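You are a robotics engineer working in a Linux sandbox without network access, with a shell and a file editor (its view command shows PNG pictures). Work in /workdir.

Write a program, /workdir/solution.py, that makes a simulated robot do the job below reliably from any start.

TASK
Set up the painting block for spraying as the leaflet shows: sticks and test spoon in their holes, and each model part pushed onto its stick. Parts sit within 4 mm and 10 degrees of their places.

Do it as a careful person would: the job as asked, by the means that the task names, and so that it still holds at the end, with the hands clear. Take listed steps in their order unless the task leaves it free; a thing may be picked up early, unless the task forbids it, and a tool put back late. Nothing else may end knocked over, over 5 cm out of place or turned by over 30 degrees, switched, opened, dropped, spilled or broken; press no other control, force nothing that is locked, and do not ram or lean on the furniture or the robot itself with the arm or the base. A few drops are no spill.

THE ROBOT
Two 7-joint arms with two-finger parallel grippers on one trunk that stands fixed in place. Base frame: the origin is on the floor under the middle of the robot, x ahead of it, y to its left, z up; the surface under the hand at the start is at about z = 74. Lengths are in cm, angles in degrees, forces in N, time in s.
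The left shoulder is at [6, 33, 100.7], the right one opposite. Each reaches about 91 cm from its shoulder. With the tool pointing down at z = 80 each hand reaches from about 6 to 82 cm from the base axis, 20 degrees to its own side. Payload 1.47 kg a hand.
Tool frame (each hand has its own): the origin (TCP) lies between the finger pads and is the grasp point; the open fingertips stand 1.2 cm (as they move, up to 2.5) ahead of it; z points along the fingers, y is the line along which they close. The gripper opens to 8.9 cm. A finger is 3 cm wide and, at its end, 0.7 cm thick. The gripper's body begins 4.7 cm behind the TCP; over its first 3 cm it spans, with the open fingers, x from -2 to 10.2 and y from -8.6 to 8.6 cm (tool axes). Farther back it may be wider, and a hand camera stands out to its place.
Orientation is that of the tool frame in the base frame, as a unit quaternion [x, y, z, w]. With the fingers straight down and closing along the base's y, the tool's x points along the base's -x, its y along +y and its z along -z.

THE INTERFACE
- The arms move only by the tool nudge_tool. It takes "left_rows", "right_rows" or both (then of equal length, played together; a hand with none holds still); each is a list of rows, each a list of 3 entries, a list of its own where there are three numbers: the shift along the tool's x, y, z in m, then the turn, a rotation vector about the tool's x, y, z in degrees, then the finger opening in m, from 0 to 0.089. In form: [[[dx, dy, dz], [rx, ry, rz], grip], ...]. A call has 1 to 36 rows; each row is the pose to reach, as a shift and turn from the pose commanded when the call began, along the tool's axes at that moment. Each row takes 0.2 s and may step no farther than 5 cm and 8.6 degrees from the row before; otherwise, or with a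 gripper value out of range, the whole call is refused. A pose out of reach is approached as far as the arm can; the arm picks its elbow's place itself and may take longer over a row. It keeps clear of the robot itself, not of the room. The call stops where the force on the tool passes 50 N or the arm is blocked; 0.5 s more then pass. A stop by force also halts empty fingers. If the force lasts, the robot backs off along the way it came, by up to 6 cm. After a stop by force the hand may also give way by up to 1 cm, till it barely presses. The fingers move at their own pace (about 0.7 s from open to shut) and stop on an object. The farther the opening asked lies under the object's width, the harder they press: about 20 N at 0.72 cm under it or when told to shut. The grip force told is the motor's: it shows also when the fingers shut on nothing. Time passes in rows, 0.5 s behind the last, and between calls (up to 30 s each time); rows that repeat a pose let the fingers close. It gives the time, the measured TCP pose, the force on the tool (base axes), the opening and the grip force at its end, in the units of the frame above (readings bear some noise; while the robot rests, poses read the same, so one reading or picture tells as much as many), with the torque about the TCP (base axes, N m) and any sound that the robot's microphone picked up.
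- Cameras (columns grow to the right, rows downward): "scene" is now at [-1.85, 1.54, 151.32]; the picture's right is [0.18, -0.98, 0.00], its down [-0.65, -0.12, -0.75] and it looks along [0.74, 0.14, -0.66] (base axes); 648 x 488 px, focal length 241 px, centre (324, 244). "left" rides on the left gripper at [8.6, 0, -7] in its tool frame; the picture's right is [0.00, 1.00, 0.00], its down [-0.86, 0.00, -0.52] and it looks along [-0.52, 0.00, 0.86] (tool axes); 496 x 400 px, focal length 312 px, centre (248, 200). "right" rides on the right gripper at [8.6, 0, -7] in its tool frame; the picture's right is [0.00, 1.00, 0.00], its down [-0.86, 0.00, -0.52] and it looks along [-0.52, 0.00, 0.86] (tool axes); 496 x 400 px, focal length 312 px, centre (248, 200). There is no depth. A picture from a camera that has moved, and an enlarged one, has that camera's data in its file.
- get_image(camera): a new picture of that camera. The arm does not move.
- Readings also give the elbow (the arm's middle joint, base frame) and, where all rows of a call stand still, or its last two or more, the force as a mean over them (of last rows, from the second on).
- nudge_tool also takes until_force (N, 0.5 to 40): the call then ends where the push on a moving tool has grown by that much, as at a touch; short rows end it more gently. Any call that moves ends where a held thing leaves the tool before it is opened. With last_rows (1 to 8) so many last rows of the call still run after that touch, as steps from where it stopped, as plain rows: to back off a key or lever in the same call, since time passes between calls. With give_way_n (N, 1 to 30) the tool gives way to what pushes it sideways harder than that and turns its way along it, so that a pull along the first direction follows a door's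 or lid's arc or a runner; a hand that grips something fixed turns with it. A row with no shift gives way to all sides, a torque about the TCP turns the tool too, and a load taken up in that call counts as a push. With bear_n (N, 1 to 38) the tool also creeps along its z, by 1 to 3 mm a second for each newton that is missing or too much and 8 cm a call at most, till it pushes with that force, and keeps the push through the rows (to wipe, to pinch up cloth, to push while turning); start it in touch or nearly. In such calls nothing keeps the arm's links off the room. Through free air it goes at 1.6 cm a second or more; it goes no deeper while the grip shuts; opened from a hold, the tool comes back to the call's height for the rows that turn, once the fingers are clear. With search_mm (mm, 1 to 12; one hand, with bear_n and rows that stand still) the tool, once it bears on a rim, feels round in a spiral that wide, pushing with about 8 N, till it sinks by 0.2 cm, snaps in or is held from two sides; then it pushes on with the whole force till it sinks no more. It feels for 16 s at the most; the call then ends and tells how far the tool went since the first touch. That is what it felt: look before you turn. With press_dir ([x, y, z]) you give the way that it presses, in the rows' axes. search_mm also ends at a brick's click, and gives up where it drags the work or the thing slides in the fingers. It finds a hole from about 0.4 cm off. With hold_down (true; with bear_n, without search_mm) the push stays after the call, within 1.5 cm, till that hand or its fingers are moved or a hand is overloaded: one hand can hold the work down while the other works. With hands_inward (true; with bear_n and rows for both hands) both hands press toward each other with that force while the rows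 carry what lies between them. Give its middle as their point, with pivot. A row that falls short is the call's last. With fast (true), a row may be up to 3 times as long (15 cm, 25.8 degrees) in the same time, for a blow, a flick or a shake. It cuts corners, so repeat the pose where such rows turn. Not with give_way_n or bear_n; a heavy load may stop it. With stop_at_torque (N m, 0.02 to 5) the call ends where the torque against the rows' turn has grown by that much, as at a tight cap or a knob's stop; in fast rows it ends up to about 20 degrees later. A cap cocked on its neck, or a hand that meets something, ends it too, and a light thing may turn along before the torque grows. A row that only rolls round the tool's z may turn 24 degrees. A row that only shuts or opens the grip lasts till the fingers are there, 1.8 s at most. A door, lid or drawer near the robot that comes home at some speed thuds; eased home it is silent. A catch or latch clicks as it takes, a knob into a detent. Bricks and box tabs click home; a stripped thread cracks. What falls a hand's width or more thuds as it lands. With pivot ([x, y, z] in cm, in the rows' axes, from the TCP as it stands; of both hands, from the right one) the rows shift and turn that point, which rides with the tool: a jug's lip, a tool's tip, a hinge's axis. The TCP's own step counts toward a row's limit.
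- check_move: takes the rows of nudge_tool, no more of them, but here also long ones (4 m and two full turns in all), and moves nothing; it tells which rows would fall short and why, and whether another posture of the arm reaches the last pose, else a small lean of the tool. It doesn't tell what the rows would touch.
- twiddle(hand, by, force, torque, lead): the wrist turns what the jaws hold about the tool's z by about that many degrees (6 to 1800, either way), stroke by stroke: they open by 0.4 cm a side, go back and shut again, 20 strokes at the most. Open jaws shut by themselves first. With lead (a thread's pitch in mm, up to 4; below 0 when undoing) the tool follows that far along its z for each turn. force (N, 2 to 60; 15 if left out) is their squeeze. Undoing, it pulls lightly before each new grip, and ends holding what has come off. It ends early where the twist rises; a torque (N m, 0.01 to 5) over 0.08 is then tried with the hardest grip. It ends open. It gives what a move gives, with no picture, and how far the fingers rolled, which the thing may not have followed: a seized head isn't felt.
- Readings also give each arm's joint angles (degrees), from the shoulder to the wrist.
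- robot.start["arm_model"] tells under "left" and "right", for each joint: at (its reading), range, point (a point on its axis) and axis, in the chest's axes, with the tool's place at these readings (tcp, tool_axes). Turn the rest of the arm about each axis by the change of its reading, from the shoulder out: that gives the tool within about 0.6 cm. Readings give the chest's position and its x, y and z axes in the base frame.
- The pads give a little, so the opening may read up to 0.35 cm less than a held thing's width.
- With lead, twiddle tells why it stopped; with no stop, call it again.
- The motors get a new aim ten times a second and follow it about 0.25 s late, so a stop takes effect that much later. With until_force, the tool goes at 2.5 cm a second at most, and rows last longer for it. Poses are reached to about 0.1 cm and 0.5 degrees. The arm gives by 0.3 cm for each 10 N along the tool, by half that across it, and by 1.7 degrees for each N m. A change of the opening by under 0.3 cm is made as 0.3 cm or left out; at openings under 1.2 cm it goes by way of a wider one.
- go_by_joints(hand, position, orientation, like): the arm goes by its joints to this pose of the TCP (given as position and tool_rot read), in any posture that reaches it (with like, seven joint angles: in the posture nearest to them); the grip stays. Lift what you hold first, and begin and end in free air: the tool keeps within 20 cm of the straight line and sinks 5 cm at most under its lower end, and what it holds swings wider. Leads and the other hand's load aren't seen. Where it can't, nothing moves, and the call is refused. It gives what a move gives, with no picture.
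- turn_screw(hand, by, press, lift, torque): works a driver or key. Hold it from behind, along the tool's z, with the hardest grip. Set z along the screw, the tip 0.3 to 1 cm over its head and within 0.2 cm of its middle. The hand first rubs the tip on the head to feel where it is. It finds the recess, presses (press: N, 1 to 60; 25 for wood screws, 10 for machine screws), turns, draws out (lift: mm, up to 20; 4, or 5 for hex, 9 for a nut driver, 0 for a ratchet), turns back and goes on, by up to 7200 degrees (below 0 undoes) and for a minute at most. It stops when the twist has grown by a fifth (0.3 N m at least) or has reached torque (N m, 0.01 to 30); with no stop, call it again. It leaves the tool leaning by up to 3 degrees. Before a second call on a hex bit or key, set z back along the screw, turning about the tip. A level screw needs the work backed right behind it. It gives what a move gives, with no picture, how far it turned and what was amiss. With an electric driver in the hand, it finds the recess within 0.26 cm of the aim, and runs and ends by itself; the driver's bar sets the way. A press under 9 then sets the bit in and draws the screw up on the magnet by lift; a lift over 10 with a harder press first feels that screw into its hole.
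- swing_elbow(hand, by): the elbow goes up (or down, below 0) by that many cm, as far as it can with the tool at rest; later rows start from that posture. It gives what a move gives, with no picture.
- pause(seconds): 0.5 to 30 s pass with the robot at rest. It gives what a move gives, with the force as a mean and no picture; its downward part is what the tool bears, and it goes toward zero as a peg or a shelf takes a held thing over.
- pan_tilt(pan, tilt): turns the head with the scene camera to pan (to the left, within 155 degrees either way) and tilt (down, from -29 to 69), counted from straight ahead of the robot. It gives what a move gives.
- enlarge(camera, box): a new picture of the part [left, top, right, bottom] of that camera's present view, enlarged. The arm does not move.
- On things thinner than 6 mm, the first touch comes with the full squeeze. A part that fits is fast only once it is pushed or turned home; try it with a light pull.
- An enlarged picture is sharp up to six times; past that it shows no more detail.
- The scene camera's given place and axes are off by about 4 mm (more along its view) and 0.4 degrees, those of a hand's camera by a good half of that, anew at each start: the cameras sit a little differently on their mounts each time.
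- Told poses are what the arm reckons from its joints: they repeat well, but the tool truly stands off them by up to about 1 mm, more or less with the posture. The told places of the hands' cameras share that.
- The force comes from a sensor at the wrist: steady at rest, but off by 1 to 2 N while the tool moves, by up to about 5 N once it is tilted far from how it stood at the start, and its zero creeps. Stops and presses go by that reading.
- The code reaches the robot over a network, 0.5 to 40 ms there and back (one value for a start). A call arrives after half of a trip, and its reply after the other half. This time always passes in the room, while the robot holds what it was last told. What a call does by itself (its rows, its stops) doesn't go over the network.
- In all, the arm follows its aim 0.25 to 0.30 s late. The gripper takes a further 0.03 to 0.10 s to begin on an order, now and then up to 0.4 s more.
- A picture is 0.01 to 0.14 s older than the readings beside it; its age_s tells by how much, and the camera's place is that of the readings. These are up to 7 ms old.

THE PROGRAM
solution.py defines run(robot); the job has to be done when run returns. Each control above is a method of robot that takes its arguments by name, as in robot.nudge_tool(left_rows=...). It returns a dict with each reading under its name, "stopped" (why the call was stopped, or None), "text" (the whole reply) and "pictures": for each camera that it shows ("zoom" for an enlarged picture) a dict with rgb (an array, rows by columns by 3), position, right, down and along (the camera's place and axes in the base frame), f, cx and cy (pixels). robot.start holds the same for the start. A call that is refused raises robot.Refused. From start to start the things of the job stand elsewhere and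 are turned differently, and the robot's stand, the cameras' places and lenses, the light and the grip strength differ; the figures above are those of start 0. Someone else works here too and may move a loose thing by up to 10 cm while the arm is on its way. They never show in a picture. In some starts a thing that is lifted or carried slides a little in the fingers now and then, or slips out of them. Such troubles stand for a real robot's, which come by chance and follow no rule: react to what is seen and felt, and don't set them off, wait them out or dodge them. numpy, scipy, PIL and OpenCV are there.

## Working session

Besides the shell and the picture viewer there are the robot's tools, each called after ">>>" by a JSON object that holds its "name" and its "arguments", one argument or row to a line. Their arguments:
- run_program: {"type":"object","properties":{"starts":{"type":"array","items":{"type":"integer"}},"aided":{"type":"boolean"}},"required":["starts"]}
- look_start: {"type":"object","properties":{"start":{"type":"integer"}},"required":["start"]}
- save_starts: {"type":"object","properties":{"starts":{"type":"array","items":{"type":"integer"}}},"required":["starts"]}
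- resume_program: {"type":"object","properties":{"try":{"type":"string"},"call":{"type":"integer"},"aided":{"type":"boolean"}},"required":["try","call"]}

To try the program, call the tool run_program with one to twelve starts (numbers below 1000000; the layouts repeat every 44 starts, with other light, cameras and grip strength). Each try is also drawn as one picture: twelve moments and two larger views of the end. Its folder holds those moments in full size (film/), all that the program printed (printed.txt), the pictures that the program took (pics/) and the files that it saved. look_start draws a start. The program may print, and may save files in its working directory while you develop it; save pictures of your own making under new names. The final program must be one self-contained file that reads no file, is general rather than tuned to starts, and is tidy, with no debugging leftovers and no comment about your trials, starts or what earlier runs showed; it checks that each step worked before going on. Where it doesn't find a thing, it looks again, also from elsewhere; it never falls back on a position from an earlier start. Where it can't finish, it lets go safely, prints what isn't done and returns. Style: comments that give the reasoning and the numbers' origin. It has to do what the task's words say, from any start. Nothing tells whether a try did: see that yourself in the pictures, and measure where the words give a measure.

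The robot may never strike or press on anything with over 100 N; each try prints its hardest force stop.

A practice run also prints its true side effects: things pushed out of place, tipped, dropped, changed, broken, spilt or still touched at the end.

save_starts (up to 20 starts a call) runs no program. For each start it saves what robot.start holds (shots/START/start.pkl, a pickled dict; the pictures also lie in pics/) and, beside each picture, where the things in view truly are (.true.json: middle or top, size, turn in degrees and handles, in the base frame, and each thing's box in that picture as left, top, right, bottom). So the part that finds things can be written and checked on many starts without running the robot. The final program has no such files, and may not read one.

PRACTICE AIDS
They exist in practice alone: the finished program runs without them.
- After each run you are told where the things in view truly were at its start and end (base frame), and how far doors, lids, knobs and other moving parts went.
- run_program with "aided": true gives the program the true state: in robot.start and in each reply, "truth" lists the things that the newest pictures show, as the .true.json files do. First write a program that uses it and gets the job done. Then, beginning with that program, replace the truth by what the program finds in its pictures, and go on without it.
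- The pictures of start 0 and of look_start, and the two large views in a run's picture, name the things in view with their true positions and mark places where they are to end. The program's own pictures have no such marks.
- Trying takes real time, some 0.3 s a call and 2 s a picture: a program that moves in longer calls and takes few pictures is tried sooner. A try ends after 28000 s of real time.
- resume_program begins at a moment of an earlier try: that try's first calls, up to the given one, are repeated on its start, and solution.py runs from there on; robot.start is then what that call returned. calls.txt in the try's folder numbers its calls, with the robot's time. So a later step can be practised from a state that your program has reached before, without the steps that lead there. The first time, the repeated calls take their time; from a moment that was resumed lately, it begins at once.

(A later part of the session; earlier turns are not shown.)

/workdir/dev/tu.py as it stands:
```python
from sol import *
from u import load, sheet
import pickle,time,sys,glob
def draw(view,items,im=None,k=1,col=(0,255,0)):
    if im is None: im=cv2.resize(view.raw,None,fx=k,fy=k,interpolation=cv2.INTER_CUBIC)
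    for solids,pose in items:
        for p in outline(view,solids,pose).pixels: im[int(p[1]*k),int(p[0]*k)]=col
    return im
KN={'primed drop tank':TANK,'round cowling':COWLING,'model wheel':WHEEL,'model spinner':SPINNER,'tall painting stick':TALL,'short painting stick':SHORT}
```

```bash
cd /workdir/dev && cat src/20_vision.py src/30_find.py
```

```text
# ------------------------------------------------------------------ pictures

def ramp(value, low, high):
    return np.clip((value - low) / (high - low), 0, 1)


def greyness(rg, gb):
    return ramp(np.hypot(rg, gb), .55, .35)


# How well a spot suits a colour, from 0 to 1, given log(R/G), log(G/B) and the log of how
# much brighter it is than the other side of the edge. Ratios don't depend on the exposure,
# and the ramps are wide enough for the cameras' colour casts.
TONES = {
    None: lambda rg, gb, step: 1 + 0 * rg,
    'red': lambda rg, gb, step: ramp(rg - np.maximum(gb, 0), .12, .3),
    'yellow': lambda rg, gb, step: ramp(gb - 1.5 * np.abs(rg), .05, .3),
    'wood': lambda rg, gb, step: ramp(rg + gb, 0, .15),
    'olive': lambda rg, gb, step: ramp(gb - rg, .08, .2) * ramp(gb, -.04, .06) * ramp(rg, -.55, -.35),
    'white': lambda rg, gb, step: greyness(rg, gb) * ramp(step, -.25, .2),
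    'grey': lambda rg, gb, step: greyness(rg, gb),
    'dark': lambda rg, gb, step: ramp(step, 0, -.2),
}


class Camera:
    """A pinhole camera. `hiding` lists the (solids, pose) that may cover things from it."""

    def __init__(self, pose, f, centre, size, hiding=()):
        self.pose, self.f, self.hiding = pose, f, list(hiding)
        self.centre, self.size = np.asarray(centre, float), np.asarray(size)
        self.eye, self.axes = origin(pose), pose[:3, :3].T

    def project(self, points):
        local = (points - self.eye) @ self.axes.T
        return self.centre + self.f * local[..., :2] / np.maximum(local[..., 2:], .5)

    def scale(self, point):
        """Pixels per cm at a point."""
        return self.f / max((point - self.eye) @ self.axes[2], .5)

    def on_plane(self, pixels, point, normal=Z):
        rays = (pixels - self.centre) / self.f @ self.axes[:2] + self.axes[2]
        return self.eye + rays * ((point - self.eye) @ normal / (rays @ normal))[..., None]

    def shows(self, pixels):
        return np.all((pixels >= 3) & (pixels <= self.size - 3), axis=-1)


class View(Camera):
    """A picture with the camera that took it."""

    def __init__(self, raw, pose, f, centre, hiding=()):
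        super().__init__(pose, f, centre, raw.shape[1::-1], hiding)
        self.raw = raw
        self.rgb = cv2.GaussianBlur(raw.astype(np.float32), (0, 0), .7)

    @classmethod
    def of(cls, picture, mount=np.eye(4)):
        """`mount` leads from the camera's told pose to its true one."""
        pose = shift(picture['position'])
        pose[:3, :3] = np.transpose([picture['right'], picture['down'], picture['along']])
        return cls(np.ascontiguousarray(picture['rgb']), pose @ mount, picture['f'],
                   (picture['cx'], picture['cy']))

    def shrunk(self, factor):
        if factor > .8:
            return self
        raw = cv2.resize(self.raw, None, fx=factor, fy=factor, interpolation=cv2.INTER_AREA)
        return View(raw, self.pose, self.f * factor, self.centre * factor, self.hiding)

    def sample(self, pixels):
        """The colours at a 2-d array of places in the picture (a pixel's middle is at +0.5)."""
        return cv2.remap(self.rgb, (pixels - .5).astype(np.float32), None, cv2.INTER_LINEAR,
                         borderMode=cv2.BORDER_REPLICATE)


def ratios(rgb):
    logs = np.log(rgb + 8)  # the offset keeps the grain of dark areas from counting as colour
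    return logs[..., 0] - logs[..., 1], logs[..., 1] - logs[..., 2], logs.mean(-1)


def contrast(change, rgb):
    """The size of a change of colour. Hue counts more than brightness, which shading alters."""
    r, g, b = np.moveaxis(change, -1, 0)
    size = np.sqrt(((r + g + b) / 3) ** 2 + 3 * (r - g) ** 2 + 3 * (g - b) ** 2)
    return size / (rgb.mean(-1) + 40)


def covered(eye, points, bodies):
    """Which points lie behind or inside one of the (solids, pose), seen from the eye."""
    hidden = np.zeros(len(points), bool)
    for solids, pose in bodies:
        back = inverse(pose)
        start, rays = apply(back, eye), (points - eye) @ back[:3, :3].T
        reach = length(rays)
        rays = rays / reach[:, None]
        for solid in solids:
            to_middle = solid.middle - start
            near = np.flatnonzero(to_middle @ to_middle - (rays @ to_middle) ** 2 < solid.radius ** 2)
            if len(near):
                # Clip each ray by the solid's faces, drawn in a little so that it can't hide itself.
                gap = solid.planes[:, :3] @ start + solid.planes[:, 3] + .004
                rate = rays[near] @ solid.planes[:, :3].T + 1e-9
                enter = np.where(rate < 0, -gap / rate, 0).max(1)
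                leave = np.where(rate > 0, -gap / rate, np.inf).min(1)
                hidden[near] |= enter < np.minimum(leave, reach[near] - .05)
    return hidden


Outline = namedtuple('Outline', 'points pixels normals piece seen')


def outline(view, solids, pose):
    """Points along the visible outline of each solid, and the share of it that is in view."""
    points, normals, piece = [], [], []
    for index, solid in enumerate(solids):
        if solid.tone == 'mask':
            continue
        corners = apply(pose, solid.points)
        pixels = view.project(corners)
        ring = cv2.convexHull(pixels.astype(np.float32), returnPoints=False)[:, 0]
        ring = np.append(ring, ring[0])
        sides = np.diff(pixels[ring], axis=0)
        run = np.append(0, np.cumsum(length(sides)))
        count = int(np.clip(4 * np.sqrt(run[-1]), 8, 120))  # small pieces get more than their share
        at = (np.arange(count) + .5) * run[-1] / count
        side = np.clip(np.searchsorted(run, at) - 1, 0, len(sides) - 1)
        size = length(sides[side])[:, None] + 1e-9
        part = (at - run[side])[:, None] / size
        points.append(corners[ring[side]] * (1 - part) + corners[ring[side + 1]] * part)
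        normals.append(sides[side][:, ::-1] * [1, -1] / size)
        piece.append(np.full(count, index))
    points, normals, piece = map(np.concatenate, (points, normals, piece))
    pixels = view.project(points)
    outer = ~covered(view.eye, points, [(solids, pose)])
    keep = outer & view.shows(pixels) & ~covered(view.eye, points, view.hiding)
    return Outline(points[keep], pixels[keep], normals[keep], piece[keep],
                   keep.sum() / max(outer.sum(), 1))


def support(view, solids, edge, moves=np.zeros((1, 2))):
    """For each move of an outline in the picture and each of its points: how clearly an edge
    runs there in the right direction with the right colour inside, from 0 to 1."""
    at = edge.pixels + moves[:, None]
    across, along = 1.6 * edge.normals, 1.6 * edge.normals[:, ::-1] * [1, -1]
    inner, outer = view.sample(at - across), view.sample(at + across)
    mean = (inner + outer) / 2
    clear = contrast(inner - outer, mean) - contrast(view.sample(at - along) - view.sample(at + along), mean)
    clear = np.maximum(clear, 0)
    result = clear / (clear + .08)  # .08 is a few times the grain
    rg, gb, light = ratios(inner)
    step = light - ratios(outer)[2]
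    for index in np.unique(edge.piece):
        own = edge.piece == index
        result[:, own] *= TONES[solids[index].tone](rg[:, own], gb[:, own], step[:, own])
    return result


def score(view, solids, pose):
    """How well a picture bears out a thing at a pose; a thing mostly out of view counts less."""
    view = view.shrunk(20 / view.scale(origin(pose)))
    edge = outline(view, solids, pose)
    return support(view, solids, edge).mean() * ramp(edge.seen, .1, .4) if len(edge.points) else 0.0


def search(view, solids, poses, reach, normal=Z, detail=12):
    """Slides each pose up to `reach` along a plane, in a picture of `detail` pixels per cm;
    returns the best score and its pose."""
    view = view.shrunk(detail / view.scale(apply(poses[0], solids[0].middle)))
    best = (0.0, poses[0])
    for pose in poses:
        edge = outline(view, solids, pose)
        if len(edge.points) > 10:
            middle = apply(pose, solids[0].middle)
            steps = int(np.ceil(reach * view.scale(middle) / 2))
            moves = 2.0 * np.mgrid[-steps:steps + 1, -steps:steps + 1].reshape(2, -1).T
            scores = support(view, solids, edge, moves).mean(1) * ramp(edge.seen, .1, .4)
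            if scores.max() > best[0]:
                moved = view.on_plane(view.project(middle) + moves[scores.argmax()], middle, normal)
                best = (scores.max(), shift(moved - middle) @ pose)
    return best


def edge_offsets(view, solids, edge, reach):
    """How far along its normal the likeliest edge lies from each outline point, and its weight."""
    steps = np.arange(-np.ceil(reach) - 2.5, np.ceil(reach) + 2.6, .5)
    colours = view.sample(edge.pixels[:, None] + steps[:, None] * edge.normals[:, None])
    inner, outer, steps = colours[:, :-8], colours[:, 8:], steps[4:-4]
    strength = contrast(colours[:, 3:-5] - colours[:, 5:-3], colours.mean(1, keepdims=True))
    before, after = np.roll(strength, 1, 1), np.roll(strength, -1, 1)
    weight = (strength >= before) * (strength > after) * strength ** 2 / (strength ** 2 + .05 ** 2)
    weight[:, [0, -1]] = 0
    rg, gb, light = ratios(inner)
    step = light - ratios(outer)[2]
    for index in np.unique(edge.piece):
        own = edge.piece == index
        weight[own] *= .15 + .85 * TONES[solids[index].tone](rg[own], gb[own], step[own])
    pick = np.arange(len(weight)), (weight * np.exp(-(steps / reach) ** 2)).argmax(1)
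    bend = np.maximum(2 * strength - before - after, 1e-6)[pick]
    return steps[pick[1]] + np.clip(.25 * (after - before)[pick] / bend, -.25, .25), weight[pick]


def adjust(scenes, state, spread, reach):
    """Draws outlines onto the edges within `reach` of them by changing a vector of unknowns.

    A scene is (view, solids, function from the unknowns to the solids' pose); `spread` tells
    how far from zero each unknown is expected to be."""
    spread = np.maximum(spread, 1e-4)
    for narrowing in (1, 1, .6, .4, .25, .2):
        matrix, pull = np.diag(spread ** -2.0), -state / spread ** 2
        for view, solids, posed in scenes:
            pose = posed(state)
            edge = outline(view, solids, pose)
            if len(edge.points) < 10:
                continue
            scale = view.scale(edge.points.mean(0))
            window = max(reach * narrowing * scale, 1.5)
            offsets, weight = edge_offsets(view, solids, edge, window)
            # An edge is good to half a pixel and a model to 0.2 mm, but neighbouring points
            # share their errors, so about five of them count as one.
            weight /= 5 * (.5 ** 2 + (.02 * scale) ** 2) * (1 + (2.5 * offsets / window) ** 2)
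            own = apply(inverse(pose), edge.points)
            slopes = np.array([((view.project(apply(posed(state + step), own)) - edge.pixels)
                                * edge.normals).sum(1) / .01 for step in .01 * np.eye(len(state))])
            matrix += (slopes * weight) @ slopes.T
            pull += (slopes * weight) @ offsets
        state = state + np.linalg.solve(matrix, pull)
    return state


def fit(views, solids, pose, spread, frame=None, prior=None, reach=.3):
    """Refines a pose. `spread` is how far it may be from `prior`, along and about `frame`'s axes."""
    prior = pose if prior is None else prior
    frame = shift(origin(prior)) if frame is None else frame
    rest = inverse(frame) @ prior
    change = inverse(frame) @ pose @ inverse(rest)

    def posed(state):
        return frame @ motion(state) @ rest

    scenes = [(view, solids, posed) for view in views]
    return posed(adjust(scenes, np.append(origin(change), rotvec(change)), spread, reach))


def sharp_score(view, solids, pose):
    """The share of an outline that has a clear edge within about 0.3 mm of it."""
    edge = outline(view, solids, pose)
    if len(edge.points) < 10:
        return 0.0
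    window = max(.05 * view.scale(edge.points.mean(0)), 1.5)
    offsets, weight = edge_offsets(view, solids, edge, window)
    return np.mean(weight * np.exp(-2 * (offsets / window) ** 2))


def best_fit(view, solids, prior, spread, frame, starts):
    """Like fit, but from the likeliest few of several starts (motions in `frame`), since a fit
    may catch on the wrong side of a thin stick or on the dots of the cardboard."""
    poses = [frame @ motion(np.array(start, float)) @ inverse(frame) @ prior for start in starts]
    poses = [prior] + sorted(poses, key=lambda pose: -score(view, solids, pose))[:4]
    poses = [fit([view], solids, pose, spread, frame, prior, .15) for pose in poses]
    return max(poses, key=lambda pose: sharp_score(view, solids, pose))


# ------------------------------------------------------------ finding things

ON_TABLE = (1, 1, .03, 0, 0, 10)  # spread for a thing that stands flat: it can only slide and turn
CELL = .2  # cell size of the maps of the table


def table_map(view, xs, ys, height=0.0):
    """The picture redrawn on a level plane: its points, their colours, and which are in view."""
    cells = np.mgrid[xs[0]:xs[1]:CELL, ys[0]:ys[1]:CELL]
    points = np.dstack([*cells, np.full(cells.shape[1:], TABLE + height)])
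    pixels = view.project(points)
    return points, view.sample(pixels), view.shows(pixels)


def find_mat(view):
    """The middle of the blue cutting mat (36 x 60) that lies most nearly ahead of the robot."""
    points, rgb, shown = table_map(view, (15, 110), (-60, 80))
    rg, gb, _ = ratios(cv2.GaussianBlur(rgb, (0, 0), 1.5))
    blue = (shown & (rg + gb < -.12) & (gb < -.05)).astype(np.uint8)
    blue = cv2.morphologyEx(blue, cv2.MORPH_OPEN, np.ones((7, 7)))
    count, labels, stats, _ = cv2.connectedComponentsWithStats(blue)
    mats = []
    for label in range(1, count):
        if stats[label, cv2.CC_STAT_AREA] * CELL ** 2 > 700:
            own = points[labels == label]
            # The near and the right edge are the ones that nothing tall hides.
            near, right = np.percentile(own[:, :2], 1, axis=0)
            mats.append(np.array([near + 17.7, right + 29.2, TABLE]))
    return min(mats, key=lambda middle: abs(middle[1]), default=None)


def find_pattern(view, mat, spots, height):
    """The pose on the mat at which a pattern of coloured spots, all at one height, fits best."""
    points, rgb, shown = table_map(view, mat[0] + np.array([-34, 38]), mat[1] + np.array([-44, 44]), height)
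    maps = {}
    for tone in {tone for _, tone in spots}:
        suits = (TONES[tone](*ratios(rgb)) * shown).astype(np.float32)
        # A spot is more of its colour than its surroundings.
        maps[tone] = np.sqrt(np.maximum(cv2.GaussianBlur(suits, (0, 0), 2.5) - cv2.blur(suits, (21, 21)), 0))
    best = (-1, None)
    for yaw in range(0, 360, 3):
        total = 0
        for at, tone in spots:
            cells = np.round(apply(turn(Z, yaw), [*at, 0])[:2] / CELL).astype(int)
            total = total + np.roll(maps[tone], -cells, (0, 1))
        if total.max() > best[0]:
            best = (total.max(), upright(*points.reshape(-1, 3)[total.argmax(), :2], TABLE, yaw))
    return best[1]


def find_block(view, mat):
    pose = fit([view], BLOCK, find_pattern(view, mat, RINGS[:8], BLOCK_TOP), ON_TABLE, reach=.5)
    return score(view, BLOCK, pose), pose


def find_stand(view, mat):
    collars = [(at, kind.solids[1].tone) for kind, at in STAND_HOLES[:8]]
    height = STAND_TOP - STAND_HOLE_DEPTH + TALL.solids[1].middle[2]
    pose = fit([view], STAND[:2], find_pattern(view, mat, collars, height), ON_TABLE, reach=.5)
    return score(view, STAND[:2], pose), pose


def find_leaflet(view, mat):
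    """The leaflet stands along the far edge of the mat."""
    view = view.shrunk(3 / view.scale(mat))
    _, pose = search(view, LEAFLET, [shift(mat + 19 * X) @ turn(Z, a) for a in range(-8, 9)], 6)
    return fit([view], LEAFLET, pose, ON_TABLE, reach=1)


def odd_spots(view, xs, ys):
    """Places where something about as big as a part differs from the table around it."""
    points, rgb, shown = table_map(view, xs, ys, 1.0)
    ground = cv2.medianBlur(rgb.astype(np.uint8), 45).astype(np.float32)
    odd = cv2.GaussianBlur((ramp(contrast(rgb - ground, ground), .1, .3) * shown).astype(np.float32), (0, 0), 4)
    free = ~covered(view.eye, points[::2, ::2].reshape(-1, 3), view.hiding)
    points, odd = points[::2, ::2].reshape(-1, 3), odd[::2, ::2].ravel() * free
    spots = []
    while odd.max() > .35 and len(spots) < 90:
        spots.append(points[odd.argmax()])
        odd[length(points - spots[-1]) < 2.4] = 0
    return spots


def find_loose(view, xs, ys, stances):
    """(score, kind, pose) of whatever on the table looks like a kind in one of its (kind, stance)."""
    found = []
    for spot in odd_spots(view, xs, ys):
        small = view.shrunk(8 / view.scale(spot))
        for kind, stance in stances:
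            yaws = (0,) if not kind.keyed and abs(stance[2, 2]) > .99 else range(0, 360, 15)
            rough, pose = search(small, kind.solids, [upright(*spot[:2], TABLE, yaw) @ stance for yaw in yaws], 2)
            if rough > .42:
                pose = fit([view], kind.solids, pose, ON_TABLE)
                found.append((score(view, kind.solids, pose), kind, pose))
    return found


def find_mount(shots, block):
    """The true pose of a hand camera within its told one, and the block's pose.

    `shots` are (view, tool pose) with the open fingertips and the block in sight. The fingertips
    give the camera's place to a few tenths of a mm, the block from several sides its turn."""
    tips = open_fingertips()
    scenes, guesses = [], []
    for view, tool in shots:
        near = View(view.raw, view.pose, view.f, view.centre)
        depths = [shift(view.axes[2] * depth) @ tool for depth in np.arange(-1.1, 1.2, .1)]
        _, found = search(near, tips, depths, .8, view.axes[2], 30)
        guesses.append(view.axes @ (origin(found) - origin(tool)))
        scenes.append((near, tips, lambda state, view=view, tool=tool: as_told(view, state) @ tool))
    state = np.append(np.median(guesses, 0), np.zeros(9))
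    first = as_told(shots[0][0], state)
    block = inverse(first) @ refind(shots[0][0], BLOCK, first @ block, 3)[1]
    for view, _ in shots:
        scenes.append((view, BLOCK, lambda state, view=view: as_told(view, state) @ block @ motion(state[6:])))
    state = adjust(scenes, state, (.3, .3, .5, .25, .25, .25, 1, 1, .1, 0, 0, 2), .25)
    return inverse(motion(state)), block @ motion(state[6:])


def as_told(view, state):
    """How the room seems moved to a camera that is off its told pose by the first six unknowns."""
    return view.pose @ motion(state) @ inverse(view.pose)


def refind(view, solids, pose, reach):
    """The score and pose of a thing that stands flat within `reach` of where it was."""
    _, pose = search(view, solids, [pose], reach)
    pose = fit([view], solids, pose, ON_TABLE)
    return score(view, solids, pose), pose
```

```bash
cd /workdir/dev && cat src/40_room.py src/50_arm.py src/60_plan.py
```

```text
# ------------------------------------------------------------ room for a hand
# A hand comes and goes from above, so an obstacle is a column from the table up to its top.

def columns(bodies):
    """Columns round the (solids, pose): middle, direction, half length and width, corner radius, top."""
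    rows = []
    for solids, pose in bodies:
        for solid in solids:
            points = apply(pose, solid.points)
            rounded, top = len(points) > 8, points[:, 2].max()
            for depth, lower in ((.5, 0), (99, .4)) if rounded else ((99, 0),):  # round things taper upward
                middle, size, angle = cv2.minAreaRect(points[points[:, 2] > top - depth, :2].astype(np.float32))
                radius = rounded * min(size) / 2
                rows.append((*middle, np.radians(angle), size[0] / 2 - radius, size[1] / 2 - radius,
                             radius, top - lower))
    return rows


def beside(points, column):
    """The level distance of points from a column."""
    x, y, angle, half_a, half_b, radius, _ = column
    dx, dy = points[..., 0] - x, points[..., 1] - y
    a = np.abs(dx * np.cos(angle) + dy * np.sin(angle)) - half_a
    b = np.abs(dy * np.cos(angle) - dx * np.sin(angle)) - half_b
    return np.sqrt(np.maximum(a, 0) ** 2 + np.maximum(b, 0) ** 2) - radius


def clearance(points, radii, obstacles, enough=2.0):
    """For each set of balls (sets by balls by 3), the least gap to the obstacles."""
    gaps, obstacles = np.full(len(points), enough), np.reshape(obstacles, (-1, 7))
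    for first in range(0, len(radii), 50):  # a few neighbouring balls come near few columns
        some, radius = points[:, first:first + 50], radii[first:first + 50]
        low, high = some.min(1), some.max(1)
        reach = enough + radius.max()
        near = beside((low + high)[:, None] / 2, obstacles.T) < length((high - low)[:, None, :2]) / 2 + reach
        near &= low[:, 2:] < obstacles[:, 6] + reach
        for index in np.flatnonzero(near.any(0)):
            sets, column = near[:, index], obstacles[index]
            aside, over = np.maximum(beside(some[sets], column), 0), np.maximum(some[sets, :, 2] - column[6], 0)
            gaps[sets] = np.minimum(gaps[sets], (np.sqrt(aside ** 2 + over ** 2) - radius).min(1))
    return gaps


@functools.lru_cache
def hand_solids(opening):
    return [box(*sides) for sides in finger_boxes(opening)]


@functools.lru_cache
def hand_balls(opening):
    """Balls over the hand's surface in the tool frame. Its bulk gets a margin, its fingers none."""
    points, radii = [], []
    for boxes, spacing, radius in ((finger_boxes(opening), .8, 0), (BODY_BOXES, 1.5, .3)):
        for sides in boxes:
            lines = [np.linspace(a, b, int(np.ceil((b - a) / spacing)) + 1) for a, b in sides]
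            grid = np.array(list(itertools.product(*lines)))
            grid = grid[np.any((grid == grid.min(0)) | (grid == grid.max(0)), axis=1)]
            points.append(grid)
            radii.append(np.full(len(grid), float(radius)))
    return np.concatenate(points), np.concatenate(radii)


def spread_over(poses, points):
    """The points of a frame for each of many poses of it."""
    return points @ poses[:, :3, :3].transpose(0, 2, 1) + origin(poses)[:, None]


def leaflet_steps(pose):
    """A leaflet as a flight of steps, so that a hand may reach in before its slope."""
    return [box((x, x + 1), (-21, 21), (0, (x + 1) * np.sqrt(3))) for x in range(15)], pose


def neighbouring_work(mat):
    """The paint rack kit on the right of the mat: bottles, the rack's base and steps, its leaflet."""
    kit = [box((-16, -2), (-70, -36.2), (0, 5.2)), box((-15.5, -2.5), (-70, -36.7), (0, 7.7)),
           box((-.3, 18.3), (-70, -35.7), (0, 1.2))]
    kit += [box((x, x + 3), (-70, -37.3), (0, 6.8 + .45 * x)) for x in range(0, 18, 3)]
    return [(kit, shift(mat)), leaflet_steps(shift(mat + [19, -63, 0]))]


# ---------------------------------------------------------------------- arms

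class Trouble(Exception):
    """A step did not work; the text says what was seen or felt."""


OVER_ALL = TABLE + 16  # the filled block is 14.3 high
PADS_GIVE = .38  # the opening may read 0.35 under a held thing's width
ROW_SHIFT, ROW_TURN, MAX_ROWS = 4.5, 8.0, 36  # just inside the limits of nudge_tool


def take_picture(robot, name, mount, camera=None, point=None, span=None):
    """A whole picture or, given the camera's present view, `span` cm of it round a point, enlarged."""
    if camera is None:
        return View.of(robot.get_image(camera=name)['pictures'][name], mount)
    half = camera.size / 2 * np.clip(span * camera.scale(point) / camera.size[1], 1 / 6, 1)
    middle = np.clip(camera.project(point), half, camera.size - half)
    corners = [int(round(value)) for value in (*(middle - half), *(middle + half))]
    return View.of(robot.enlarge(camera=name, box=corners)['pictures']['zoom'], mount)


class Arm:
    """One arm with its gripper and camera."""

    def __init__(self, robot, side):
        self.robot, self.side = robot, side
        self.mirror = 1 if side == 'right' else -1
        start, model = robot.start, robot.start['arm_model'][side]
        chest = shift(start['chest position'])
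        chest[:3, :3] = np.transpose(start['chest axes'])
        self.zero = np.array(model['at'])
        self.pivots = apply(chest, model['point'])
        self.axes = np.array(model['axis']) @ chest[:3, :3].T
        self.axes /= length(self.axes)[:, None]
        self.zero_tool = shift(model['tcp'])
        self.zero_tool[:3, :3] = np.transpose(model['tool_axes'])
        self.zero_tool = chest @ self.zero_tool
        self.mount = np.eye(4)
        self.opening = start[side + '_gripper_width']
        self.load = self.hold = self.grip = None  # the thing held, how, and its pose in the tool frame
        self.parked = False
        self.note(start)

    def note(self, reply):
        self.pose = shift(reply[self.side + '_position'])
        self.pose[:3, :3] = Rotation.from_quat(reply[self.side + '_tool_rot']).as_matrix()
        self.joints = np.array(reply[self.side + '_joint angles'])
        self.width = reply[self.side + '_gripper_width']
        self.force = np.array(reply[self.side + '_force'])
        return reply

    # Kinematics

    def forward(self, joints):
        """Tool poses, joint axes and points on them, for rows of joint angles."""
        moved, axes, pivots = shift(np.zeros((len(joints), 3))), [], []
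        for axis, pivot, angles in zip(self.axes, self.pivots, (joints - self.zero).T):
            axes.append(moved[:, :3, :3] @ axis)
            pivots.append(moved[:, :3, :3] @ pivot + origin(moved))
            moved = moved @ shift(pivot) @ turn(axis, angles) @ shift(-pivot)
        return moved @ self.zero_tool, np.stack(axes, 1), np.stack(pivots, 1)

    def solve(self, poses):
        """Joint angles for tool poses with the elbow straight up (joint 3 at zero), and the miss."""
        wrist = origin(poses) - 25 * poses[:, :3, 2] - self.pivots[0]
        joints = np.tile([0.0, 20, 0, 80, 0, 70, 0], (len(poses), 1))
        joints[:, 0] = self.mirror * np.degrees(np.arctan2(wrist[:, 1], wrist[:, 0]))
        left = inverse(self.forward(joints)[0]) @ poses
        joints[:, 6] = self.mirror * np.degrees(
            np.arctan2(left[:, 1, 0] - left[:, 0, 1], left[:, 0, 0] + left[:, 1, 1]))
        for _ in range(14):  # damped least squares, in which a radian counts as 30 cm
            tool, axes, pivots = self.forward(joints)
            twist = np.cross(tool[:, :3, :3], poses[:, :3, :3], axis=1).sum(2) / 2
            miss = np.hstack([origin(poses) - origin(tool), 30 * twist])
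            slopes = np.concatenate([np.cross(axes, origin(tool)[:, None] - pivots), 30 * axes], 2)
            slopes[:, 2] = 0
            step = slopes @ np.linalg.solve(slopes.transpose(0, 2, 1) @ slopes + 4 * np.eye(6), miss[..., None])
            step = np.degrees(step[..., 0])
            joints += step / np.maximum(1, np.abs(step).max(1, keepdims=True) / 20)
            joints[:, 6] = wrap(joints[:, 6])
        return joints, np.abs(poses - tool).max((1, 2))

    def strain(self, joints, miss):
        """A cost that grows toward a stretched elbow (joint 4), a straight or folded wrist (6)
        and the end of the wrist's roll (7), and is infinite close to them."""
        elbow, wrist, roll = joints[:, 3], joints[:, 5], np.abs(joints[:, 6])
        nearness = np.array([ramp(elbow, 62, 44), ramp(elbow, 145, 165), ramp(wrist, 30, 10),
                             ramp(wrist, 110, 135), ramp(roll, 110, 160)])
        return np.where((miss < .1) & (nearness.max(0) < 1), 3 * (nearness ** 2).sum(0), np.inf)

    def effort(self, poses, opening, obstacles, least_gap=.25):
        """The cost of holding the tool at each pose: strain, and want of room for hand and wrist."""
        joints, miss = self.solve(poses)
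        cost = self.strain(joints, miss)
        able = np.isfinite(cost)
        if able.any():
            points, radii = hand_balls(opening)
            pivots = self.forward(joints[able])[2]
            elbow, wrist, flange = pivots[:, 3], pivots[:, 5], pivots[:, 6]
            behind = flange - 9 * poses[able, :3, 2]
            links = np.stack([flange, behind, wrist, .75 * wrist + .25 * elbow, (wrist + elbow) / 2], 1)
            points = np.concatenate([spread_over(poses[able], points), links], 1)
            radii = np.append(radii, [5.5, 6.5, 7, 7, 7])
            gap = clearance(points, radii, obstacles)
            gap = np.minimum(gap, (points[..., 2] - radii - TABLE)[:, radii > 0].min(1))
            cost[able] += np.where(gap > least_gap, 8 * ramp(gap, 1.3, .25) ** 2 + ramp(gap, 2, 1) / 2, np.inf)
        return cost

    # Moving

    def play(self, poses, until_force=None):
        """One row for each pose; returns whether a touch or a block stopped the arm."""
        options = {'until_force': until_force} if until_force else {}
        while len(poses):
            steps = inverse(self.pose) @ poses[:MAX_ROWS]
            turns = rotvec(steps)
            count = max(1, int(np.cumprod(length(turns) < 150).sum()))  # rotation vectors jump at 180
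            rows = [[(origin(step) / 100).tolist(), vector.tolist(), float(self.opening) / 100]
                    for step, vector in zip(steps[:count], turns)]
            if self.note(self.robot.nudge_tool(**{self.side + '_rows': rows}, **options))['stopped']:
                return True
            poses = poses[count:]
        return False

    def line(self, target, pace=ROW_SHIFT, until_force=None):
        """Straight to a pose at `pace` cm a row; returns whether it was stopped."""
        way, vector = origin(target) - origin(self.pose), rotvec(inverse(self.pose) @ target)
        count = int(max(length(way) / pace, length(vector) / ROW_TURN)) + 1
        parts = np.arange(1, count + 1) / count
        return self.play(shift(parts[:, None] * way) @ self.pose @ turn(vector, parts), until_force)

    def reach(self, target, pace=ROW_SHIFT, until_force=None):
        """Like line, through what should be free air."""
        if self.line(target, pace, until_force):
            raise Trouble(f'the {self.side} hand met something')
        self.expect(target)

    def expect(self, target):
        if length(origin(self.pose) - origin(target)) > .6 or length(rotvec(inverse(self.pose) @ target)) > 3:
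            raise Trouble(f'the {self.side} arm fell short of its aim')

    def set_fingers(self, opening):
        self.opening = min(opening, WIDE)
        self.play(np.array([self.pose] * 2))

    def holds(self):
        return self.width > self.hold.width - PADS_GIVE

    def outer_points(self):
        """The hand and its load as points in the tool frame."""
        points = hand_balls(max(self.opening, self.width))[0]
        if self.load:
            points = np.vstack([points, apply(self.grip, self.load.kind.points)])
        return points

    def overhead(self, pose):
        """The pose raised until hand and load are over all the work. The arm's reach is shorter
        up there, so the tool leans outward as far as that needs."""
        axis = np.cross(origin(pose) - self.pivots[0], Z)
        leans = np.arange(0, 22, 3)
        poses = shift(origin(pose)) @ turn(axis / length(axis), leans) @ shift(-origin(pose)) @ pose
        poses[:, 2, 3] += np.maximum(0, OVER_ALL - spread_over(poses, self.outer_points())[..., 2].min(1))
        return poses[np.argmin(self.strain(*self.solve(poses)) + leans / 3)]

    def rise(self):
        target = self.overhead(self.pose)
        if target[2, 3] > self.pose[2, 3] + .5:
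            self.line(target, 2.0)

    def by_joints(self, target):
        self.note(self.robot.go_by_joints(
            hand=self.side, position=origin(target).tolist(),
            orientation=Rotation.from_matrix(target[:3, :3]).as_quat().tolist(),
            like=np.clip(self.solve(target[None])[0][0], -174, 174).tolist()))

    def travel(self, target, obstacles):
        """To a pose over the work. Blending the joint angles turns the wrist the way that it can go;
        the path is raised wherever it would sag or pass a leaflet."""
        self.rise()
        self.parked = False
        first, last = self.solve(np.array([self.pose, target]))[0]
        parts = np.linspace(0, 1, 241)
        path = self.forward(first + parts[:, None] * (last - first))[0]
        points = spread_over(path, self.outer_points())
        lift = OVER_ALL - points[..., 2].min(1)
        for column in obstacles:
            if column[6] > OVER_ALL - 2:
                lift = np.maximum(lift, ((beside(points, column) < 1) * (column[6] + 1.5 - points[..., 2])).max(1))
        lift = (lift - 60 * np.abs(parts - parts[:, None])).max(1)  # ramps, no steps
        path[:, 2, 3] += np.clip(lift, 0, 150 * np.minimum(parts, 1 - parts))
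        path[-1] = target
        rows = [self.pose]
        for pose, following in zip(path, path[1:]):
            step = inverse(rows[-1]) @ following
            if length(origin(step)) > ROW_SHIFT or length(rotvec(step)) > ROW_TURN - .5:
                rows.append(pose)
        if self.play(np.array(rows[1:] + [target] * 2)):
            raise Trouble(f'the {self.side} arm was stopped on its way')
        if np.abs(self.joints - last).max() > 25:  # the robot has let the elbow swing out
            self.by_joints(target)
        self.expect(target)

    def park(self, obstacles=None):
        """Out to its own side, clear of the other arm and of the head camera's view of the mat."""
        target = upright(35, -50, 110, 150) @ DOWN if self.side == 'right' else upright(30, 65, 110, 230) @ DOWN
        if obstacles is None:
            self.rise()
            self.by_joints(target)
        elif not self.parked:
            self.travel(target, obstacles)
        self.parked = True

    # Looking

    def camera(self, pose, hiding):
        """The hand camera as it would be with the tool at a pose."""
        own = [(hand_solids(round(self.width, 2)), pose)]
        if self.load:
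            own.append((self.load.kind.solids, pose @ self.grip))
        return Camera(pose @ HAND_CAMERA @ self.mount, 312.5, (248, 200), (496, 400), own + list(hiding))

    def look(self, hiding, point=None, span=None):
        camera = self.camera(self.pose, hiding)
        view = take_picture(self.robot, self.side, self.mount, None if point is None else camera, point, span)
        view.hiding = camera.hiding
        return view

    def viewpoints(self, point, distance, obstacles):
        """Tool poses from which the camera faces a point, with their cost; steep views are cheap."""
        aims = np.array([turn(Z, heading) @ turn(Y, slant) @ DOWN @ turn(Z, roll)
                         for slant in (8, 25, 42) for heading in range(0, 360, 45) for roll in range(0, 360, 30)])
        poses = shift(point) @ aims @ shift(-distance * Z) @ inverse(HAND_CAMERA)
        cost = self.effort(poses, WIDE, obstacles) + 8 * (1 + aims[:, 2, 2]) + 2 * (1 + poses[:, 2, 2])
        able = np.isfinite(cost) & (spread_over(poses, hand_balls(WIDE)[0])[..., 2].min(1) > OVER_ALL)
        return poses[able], cost[able]


# ------------------------------------------------------------------ planning

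PICK_SLACKS = ((1.4, 0), (.7, 4))  # how much wider than a thing the fingers open, and the cost of that
RELEASE_SLACK = 1.0
STRAIGHT_LIFT = 3.8  # a stick is out of the deepest hole, with 1 cm to spare
STEEPEST = 58  # the most that the tool may lean; beyond that the wrist nears the table

Plan = namedtuple('Plan', 'cost arm thing hold opening pick place')  # pick and place are tool poses
NO_PLAN = Plan(np.inf, *[None] * 6)


def pad_depth(slope, height, across, width):
    """How far from the pads' end a point `across` from their middle lies, if their lowest corner
    is `height` under it; `slope` tells how steeply each of the tool's axes points down."""
    drop = (PAD_CORNER * np.hypot(slope[0], slope[2]) + abs(slope[0]) * (PAD_HALF - PAD_CORNER)
            - slope[0] * across + abs(slope[1]) * (width / 2 + 2 * PAD_THICK))
    return PAD_CORNER + (height - drop) / slope[2]


def grips(thing, hold):
    """The ways to take a thing by a hold: their cost, and its pose in the tool frame."""
    kind, standing = thing.kind, lean_of(thing.pose) < 20
    tilts = (-56, -48, -40, -32, -26, -20, -15, -10, -5, 0, 5, 10, 16, 24, 32, 40) if standing else range(-175, 181, 5)
    rolls = (0, -6, 6, -11, 11) if kind is TANK and not hold.spin else (0,)
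    ground = apply(thing.pose, hold.point)[2] - apply(thing.pose, kind.points)[:, 2].min() - .1
    for spin, tilt, roll in itertools.product((0,) if stands_round(thing) else (0, 180), tilts, rolls):
        attitude = turn(Z, spin + hold.spin) @ turn(X, roll) @ turn(Y, -tilt) @ DOWN
        slope, own_slope = -(thing.pose @ attitude)[2, :3], -attitude[2, :3]
        if slope[2] < np.cos(np.radians(STEEPEST)) or abs(slope[1]) > .25:
            continue
        # Floors that the pads must stay over. A part that is being righted may drop the last 6 mm.
        floors = [] if standing else [(slope, ground)]
        if lean_of(thing.pose) < 2 * STEEPEST:
            floors.append((own_slope, hold.point[2] - hold.floor + .8 * (kind in PARTS and not standing)))
        if floors[-1][0][2] < .5:
            continue
        natural = (PAD_HALF - PAD_CORNER) * np.clip(slope[0] / .57, -1, 1)  # toward the lower corner
        # Near an edge of the pads a thing leaves more room on that side.
        for across in (natural,) if kind in PARTS and standing else (natural, -1, 1, 0)[:4 - standing]:
            depth = min(1.5, *(pad_depth(*floor, across, hold.width) for floor in floors))
            if depth > .15:
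                tool = shift(hold.point) @ attitude @ shift([-across, 0, depth - fingertip(hold.width)])
                lean = np.degrees(np.arccos(min(slope[2], 1)))
                yield hold.cost + (lean / 24) ** 2 + (roll / 6) ** 2 + abs(across - natural), inverse(tool)


def stands_round(thing):
    return not thing.kind.keyed and abs(thing.pose[2, 2]) > .94


def spins(pose, step=10):
    """The pose turned about the upright through it, all the way round."""
    return shift(origin(pose)) @ turn(Z, np.arange(0, 360, step)) @ shift(-origin(pose)) @ pose


def alike(thing):
    """The poses that are as good as the thing's own: a round thing on its end may be turned at will."""
    return thing.pose @ turn(Z, np.arange(0, 360, 10 if stands_round(thing) else 360))


def best_tools(arm, poses, held, opening, obstacles):
    """For each grip, the cheapest tool pose that has the thing at one of the poses, and its cost."""
    tools = (poses @ inverse(held)[:, None]).reshape(-1, 4, 4)
    cost = np.full(len(tools), np.inf)
    able = (tools[:, 2, 2] < -np.cos(np.radians(STEEPEST))) & (np.abs(tools[:, 2, 1]) < .3)
    if able.any():
        cost[able] = arm.effort(tools[able], min(opening, WIDE), obstacles)
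    able = np.isfinite(cost)
    if able.any():
        cost[able] += arm.strain(*arm.solve(shift(STRAIGHT_LIFT * Z) @ tools[able]))
    cost = cost.reshape(len(held), -1)
    return tools.reshape(len(held), -1, 4, 4)[np.arange(len(held)), cost.argmin(1)], cost.min(1)


def plan_move(arms, thing, goals, obstacles, limit=np.inf):
    """The cheapest way for one hand to take a thing to one of the poses, if it costs less than `limit`."""
    batches, size = [], 300 // max(len(goals), len(alike(thing)), 3)
    for hold in thing.kind.holds:
        options = sorted(grips(thing, hold), key=lambda option: option[0])
        for arm, (slack, extra), first in itertools.product(arms, PICK_SLACKS, range(0, len(options), size)):
            cost, held = map(np.array, zip(*options[first:first + size]))
            batches.append((cost + extra + arm.parked / 2, held, arm, hold, min(hold.width + slack, WIDE)))
    best = NO_PLAN
    for cost, held, arm, hold, opening in sorted(batches, key=lambda batch: batch[0][0]):
        if cost[0] >= limit - .3:
            break
        picks, pick_cost = best_tools(arm, alike(thing), held, opening, obstacles)
        able = cost + pick_cost < limit
        if able.any():
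            places, place_cost = best_tools(arm, goals, held[able], hold.width + RELEASE_SLACK, obstacles)
            total = (cost + pick_cost)[able] + place_cost
            i = total.argmin()
            if total[i] < limit:
                best, limit = Plan(total[i], arm, thing, hold, opening, picks[able][i], places[i]), total[i]
    return best
```

```bash
cd /workdir/dev && ./build.sh dev/wrap.py; cat build.sh; tail -3 ../solution.py; cat lg.py; cat t7.py
```

```text
#!/bin/bash
# build.sh [extra files...]
cd /workdir; cat dev/src/*.py > dev/sol.py; cat dev/sol.py "$@" > solution.py; python3 -m py_compile solution.py
    except Exception: _print(_tb.format_exc())
    _pk.dump(_S['log'], open('log.pkl', 'wb'))
    _print(' ' * 5000 + '\n' + 'real %.0f cpu %.0f calls %d pics %d' % (_tm.time() - t, _tm.process_time() - c, _S['n'], _S['pic']))
from tu import *
_cache={}
def S(points,tone=None):
    k=(points.tobytes(),tone)
    if k not in _cache: _cache[k]=Solid(points,tone)
    return _cache[k]
class Run:
    def __init__(s,name):
        s.d=glob.glob(f'/workdir/runs/{name}')[0]; s.log=pickle.load(open(s.d+'/log.pkl','rb'))
        s.pics=sorted([f for f in glob.glob(s.d+'/pics/*.png') if '/000_' not in f],key=lambda f:int(f.split('/')[-1].split('_')[0]))
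        s.fits=[e for e in s.log if e['tag']=='fit']; s.moves=[e for e in s.log if e['tag']=='move']
    def view(s,d):
        return View(cv2.imread(s.pics[d['index']])[...,::-1].copy(),d['pose'],d['f'],d['centre'],[([S(p) for p in P],pose) for P,pose in d['hiding']])
    def solids(s,e): return [S(*a) for a in e['solids']]
    def show(s,e,out=None):
        v=s.view(e['views'][0]); im=v.raw.copy()
        for col,pose in (((255,0,255),e['pose']),((0,255,0),e['out'] if out is None else out)):
            for p in outline(v,s.solids(e),pose).pixels: cv2.circle(im,(int(p[0]),int(p[1])),1,col,-1)
        cv2.putText(im,'%d %s'%(e['n'],e['who']),(4,14),0,.5,(0,255,255),1); return im
if __name__=='__main__':
    ims=[]
    for a in sys.argv[1:]:
        if '_' in a: r=Run(a)
        else: ims+=[r.show(e) for e in r.fits if e['n']==int(a)][-1:]
    sheet(ims,4)
from tu import *
import json
class R: Refused=KeyError
def truth(s):
    out={}
    for f in glob.glob(f'../shots/{s}/pics/*.true.json'):
        j=json.load(open(f))
        for t in (j if isinstance(j,list) else j.get('things',[])): out[(t['name'],tuple(t['centre']))]=t
    o=[]
    for t in out.values():
        if all(length(np.array(t['centre'])-u['centre'])>1 for u in o): o.append(t)
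    return o
class Dry(Job):
    def prepare(s): pass
    def recover(s): s.out.append('FAIL'); raise StopIteration
    def inspect(s,*a): pass
    def take_turn(s,arm):
        for a in s.arms: a.parked=a is not arm
    def carry(s,p,slot):
        k=p.thing.kind; s.take_turn(p.arm)
        s.out.append('%s%s:%.0f%s%.0f%s'%('' if slot in s.block.slots else 'RELAY-',k.name[:2],p.cost,p.arm.side[0],np.degrees(np.arcsin(-p.pick[2,0])),'h%d'%[h is p.hold for h in k.holds].index(True) if p.hold is not k.holds[0] else ''))
        s.take_out(p.thing); p.thing.pose=p.place@inverse(p.pick)@p.thing.pose
        if slot: slot.thing=p.thing
def make(s):
    r=R(); r.start=pickle.load(open(f'../shots/{s}/start.pkl','rb')); j=Dry(r); j.out=[]
    tr=truth(s); full=View.of(r.start['pictures']['scene']); j.mat=find_mat(full)
    tb=[x for x in tr if x['name']=='painting block']; st=[x for x in tr if 'stick' in x['name']]
    if j.mat is None or not tb: return None
    j.leaflet=find_leaflet(full,j.mat); j.block.move(upright(*tb[0]['centre'][:2],TABLE,tb[0]['yaw']))
    j.stand.move(upright(*np.mean([x['centre'][:2] for x in st],0),TABLE,st[0]['yaw']))
    j.things+=[Thing(KN[t['name']],upright(*t['centre'][:2],TABLE,t['yaw'])) for t in tr if t['name'] in KN and 'stick' not in t['name']]
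    return j
if __name__=='__main__':
  for s in map(int,sys.argv[1:]):
    j=make(s); t0=time.time()
    try: j and j.work()
    except StopIteration: pass
    if j: print(s,*j.out,'t%.0f'%(time.time()-t0),flush=True)
```

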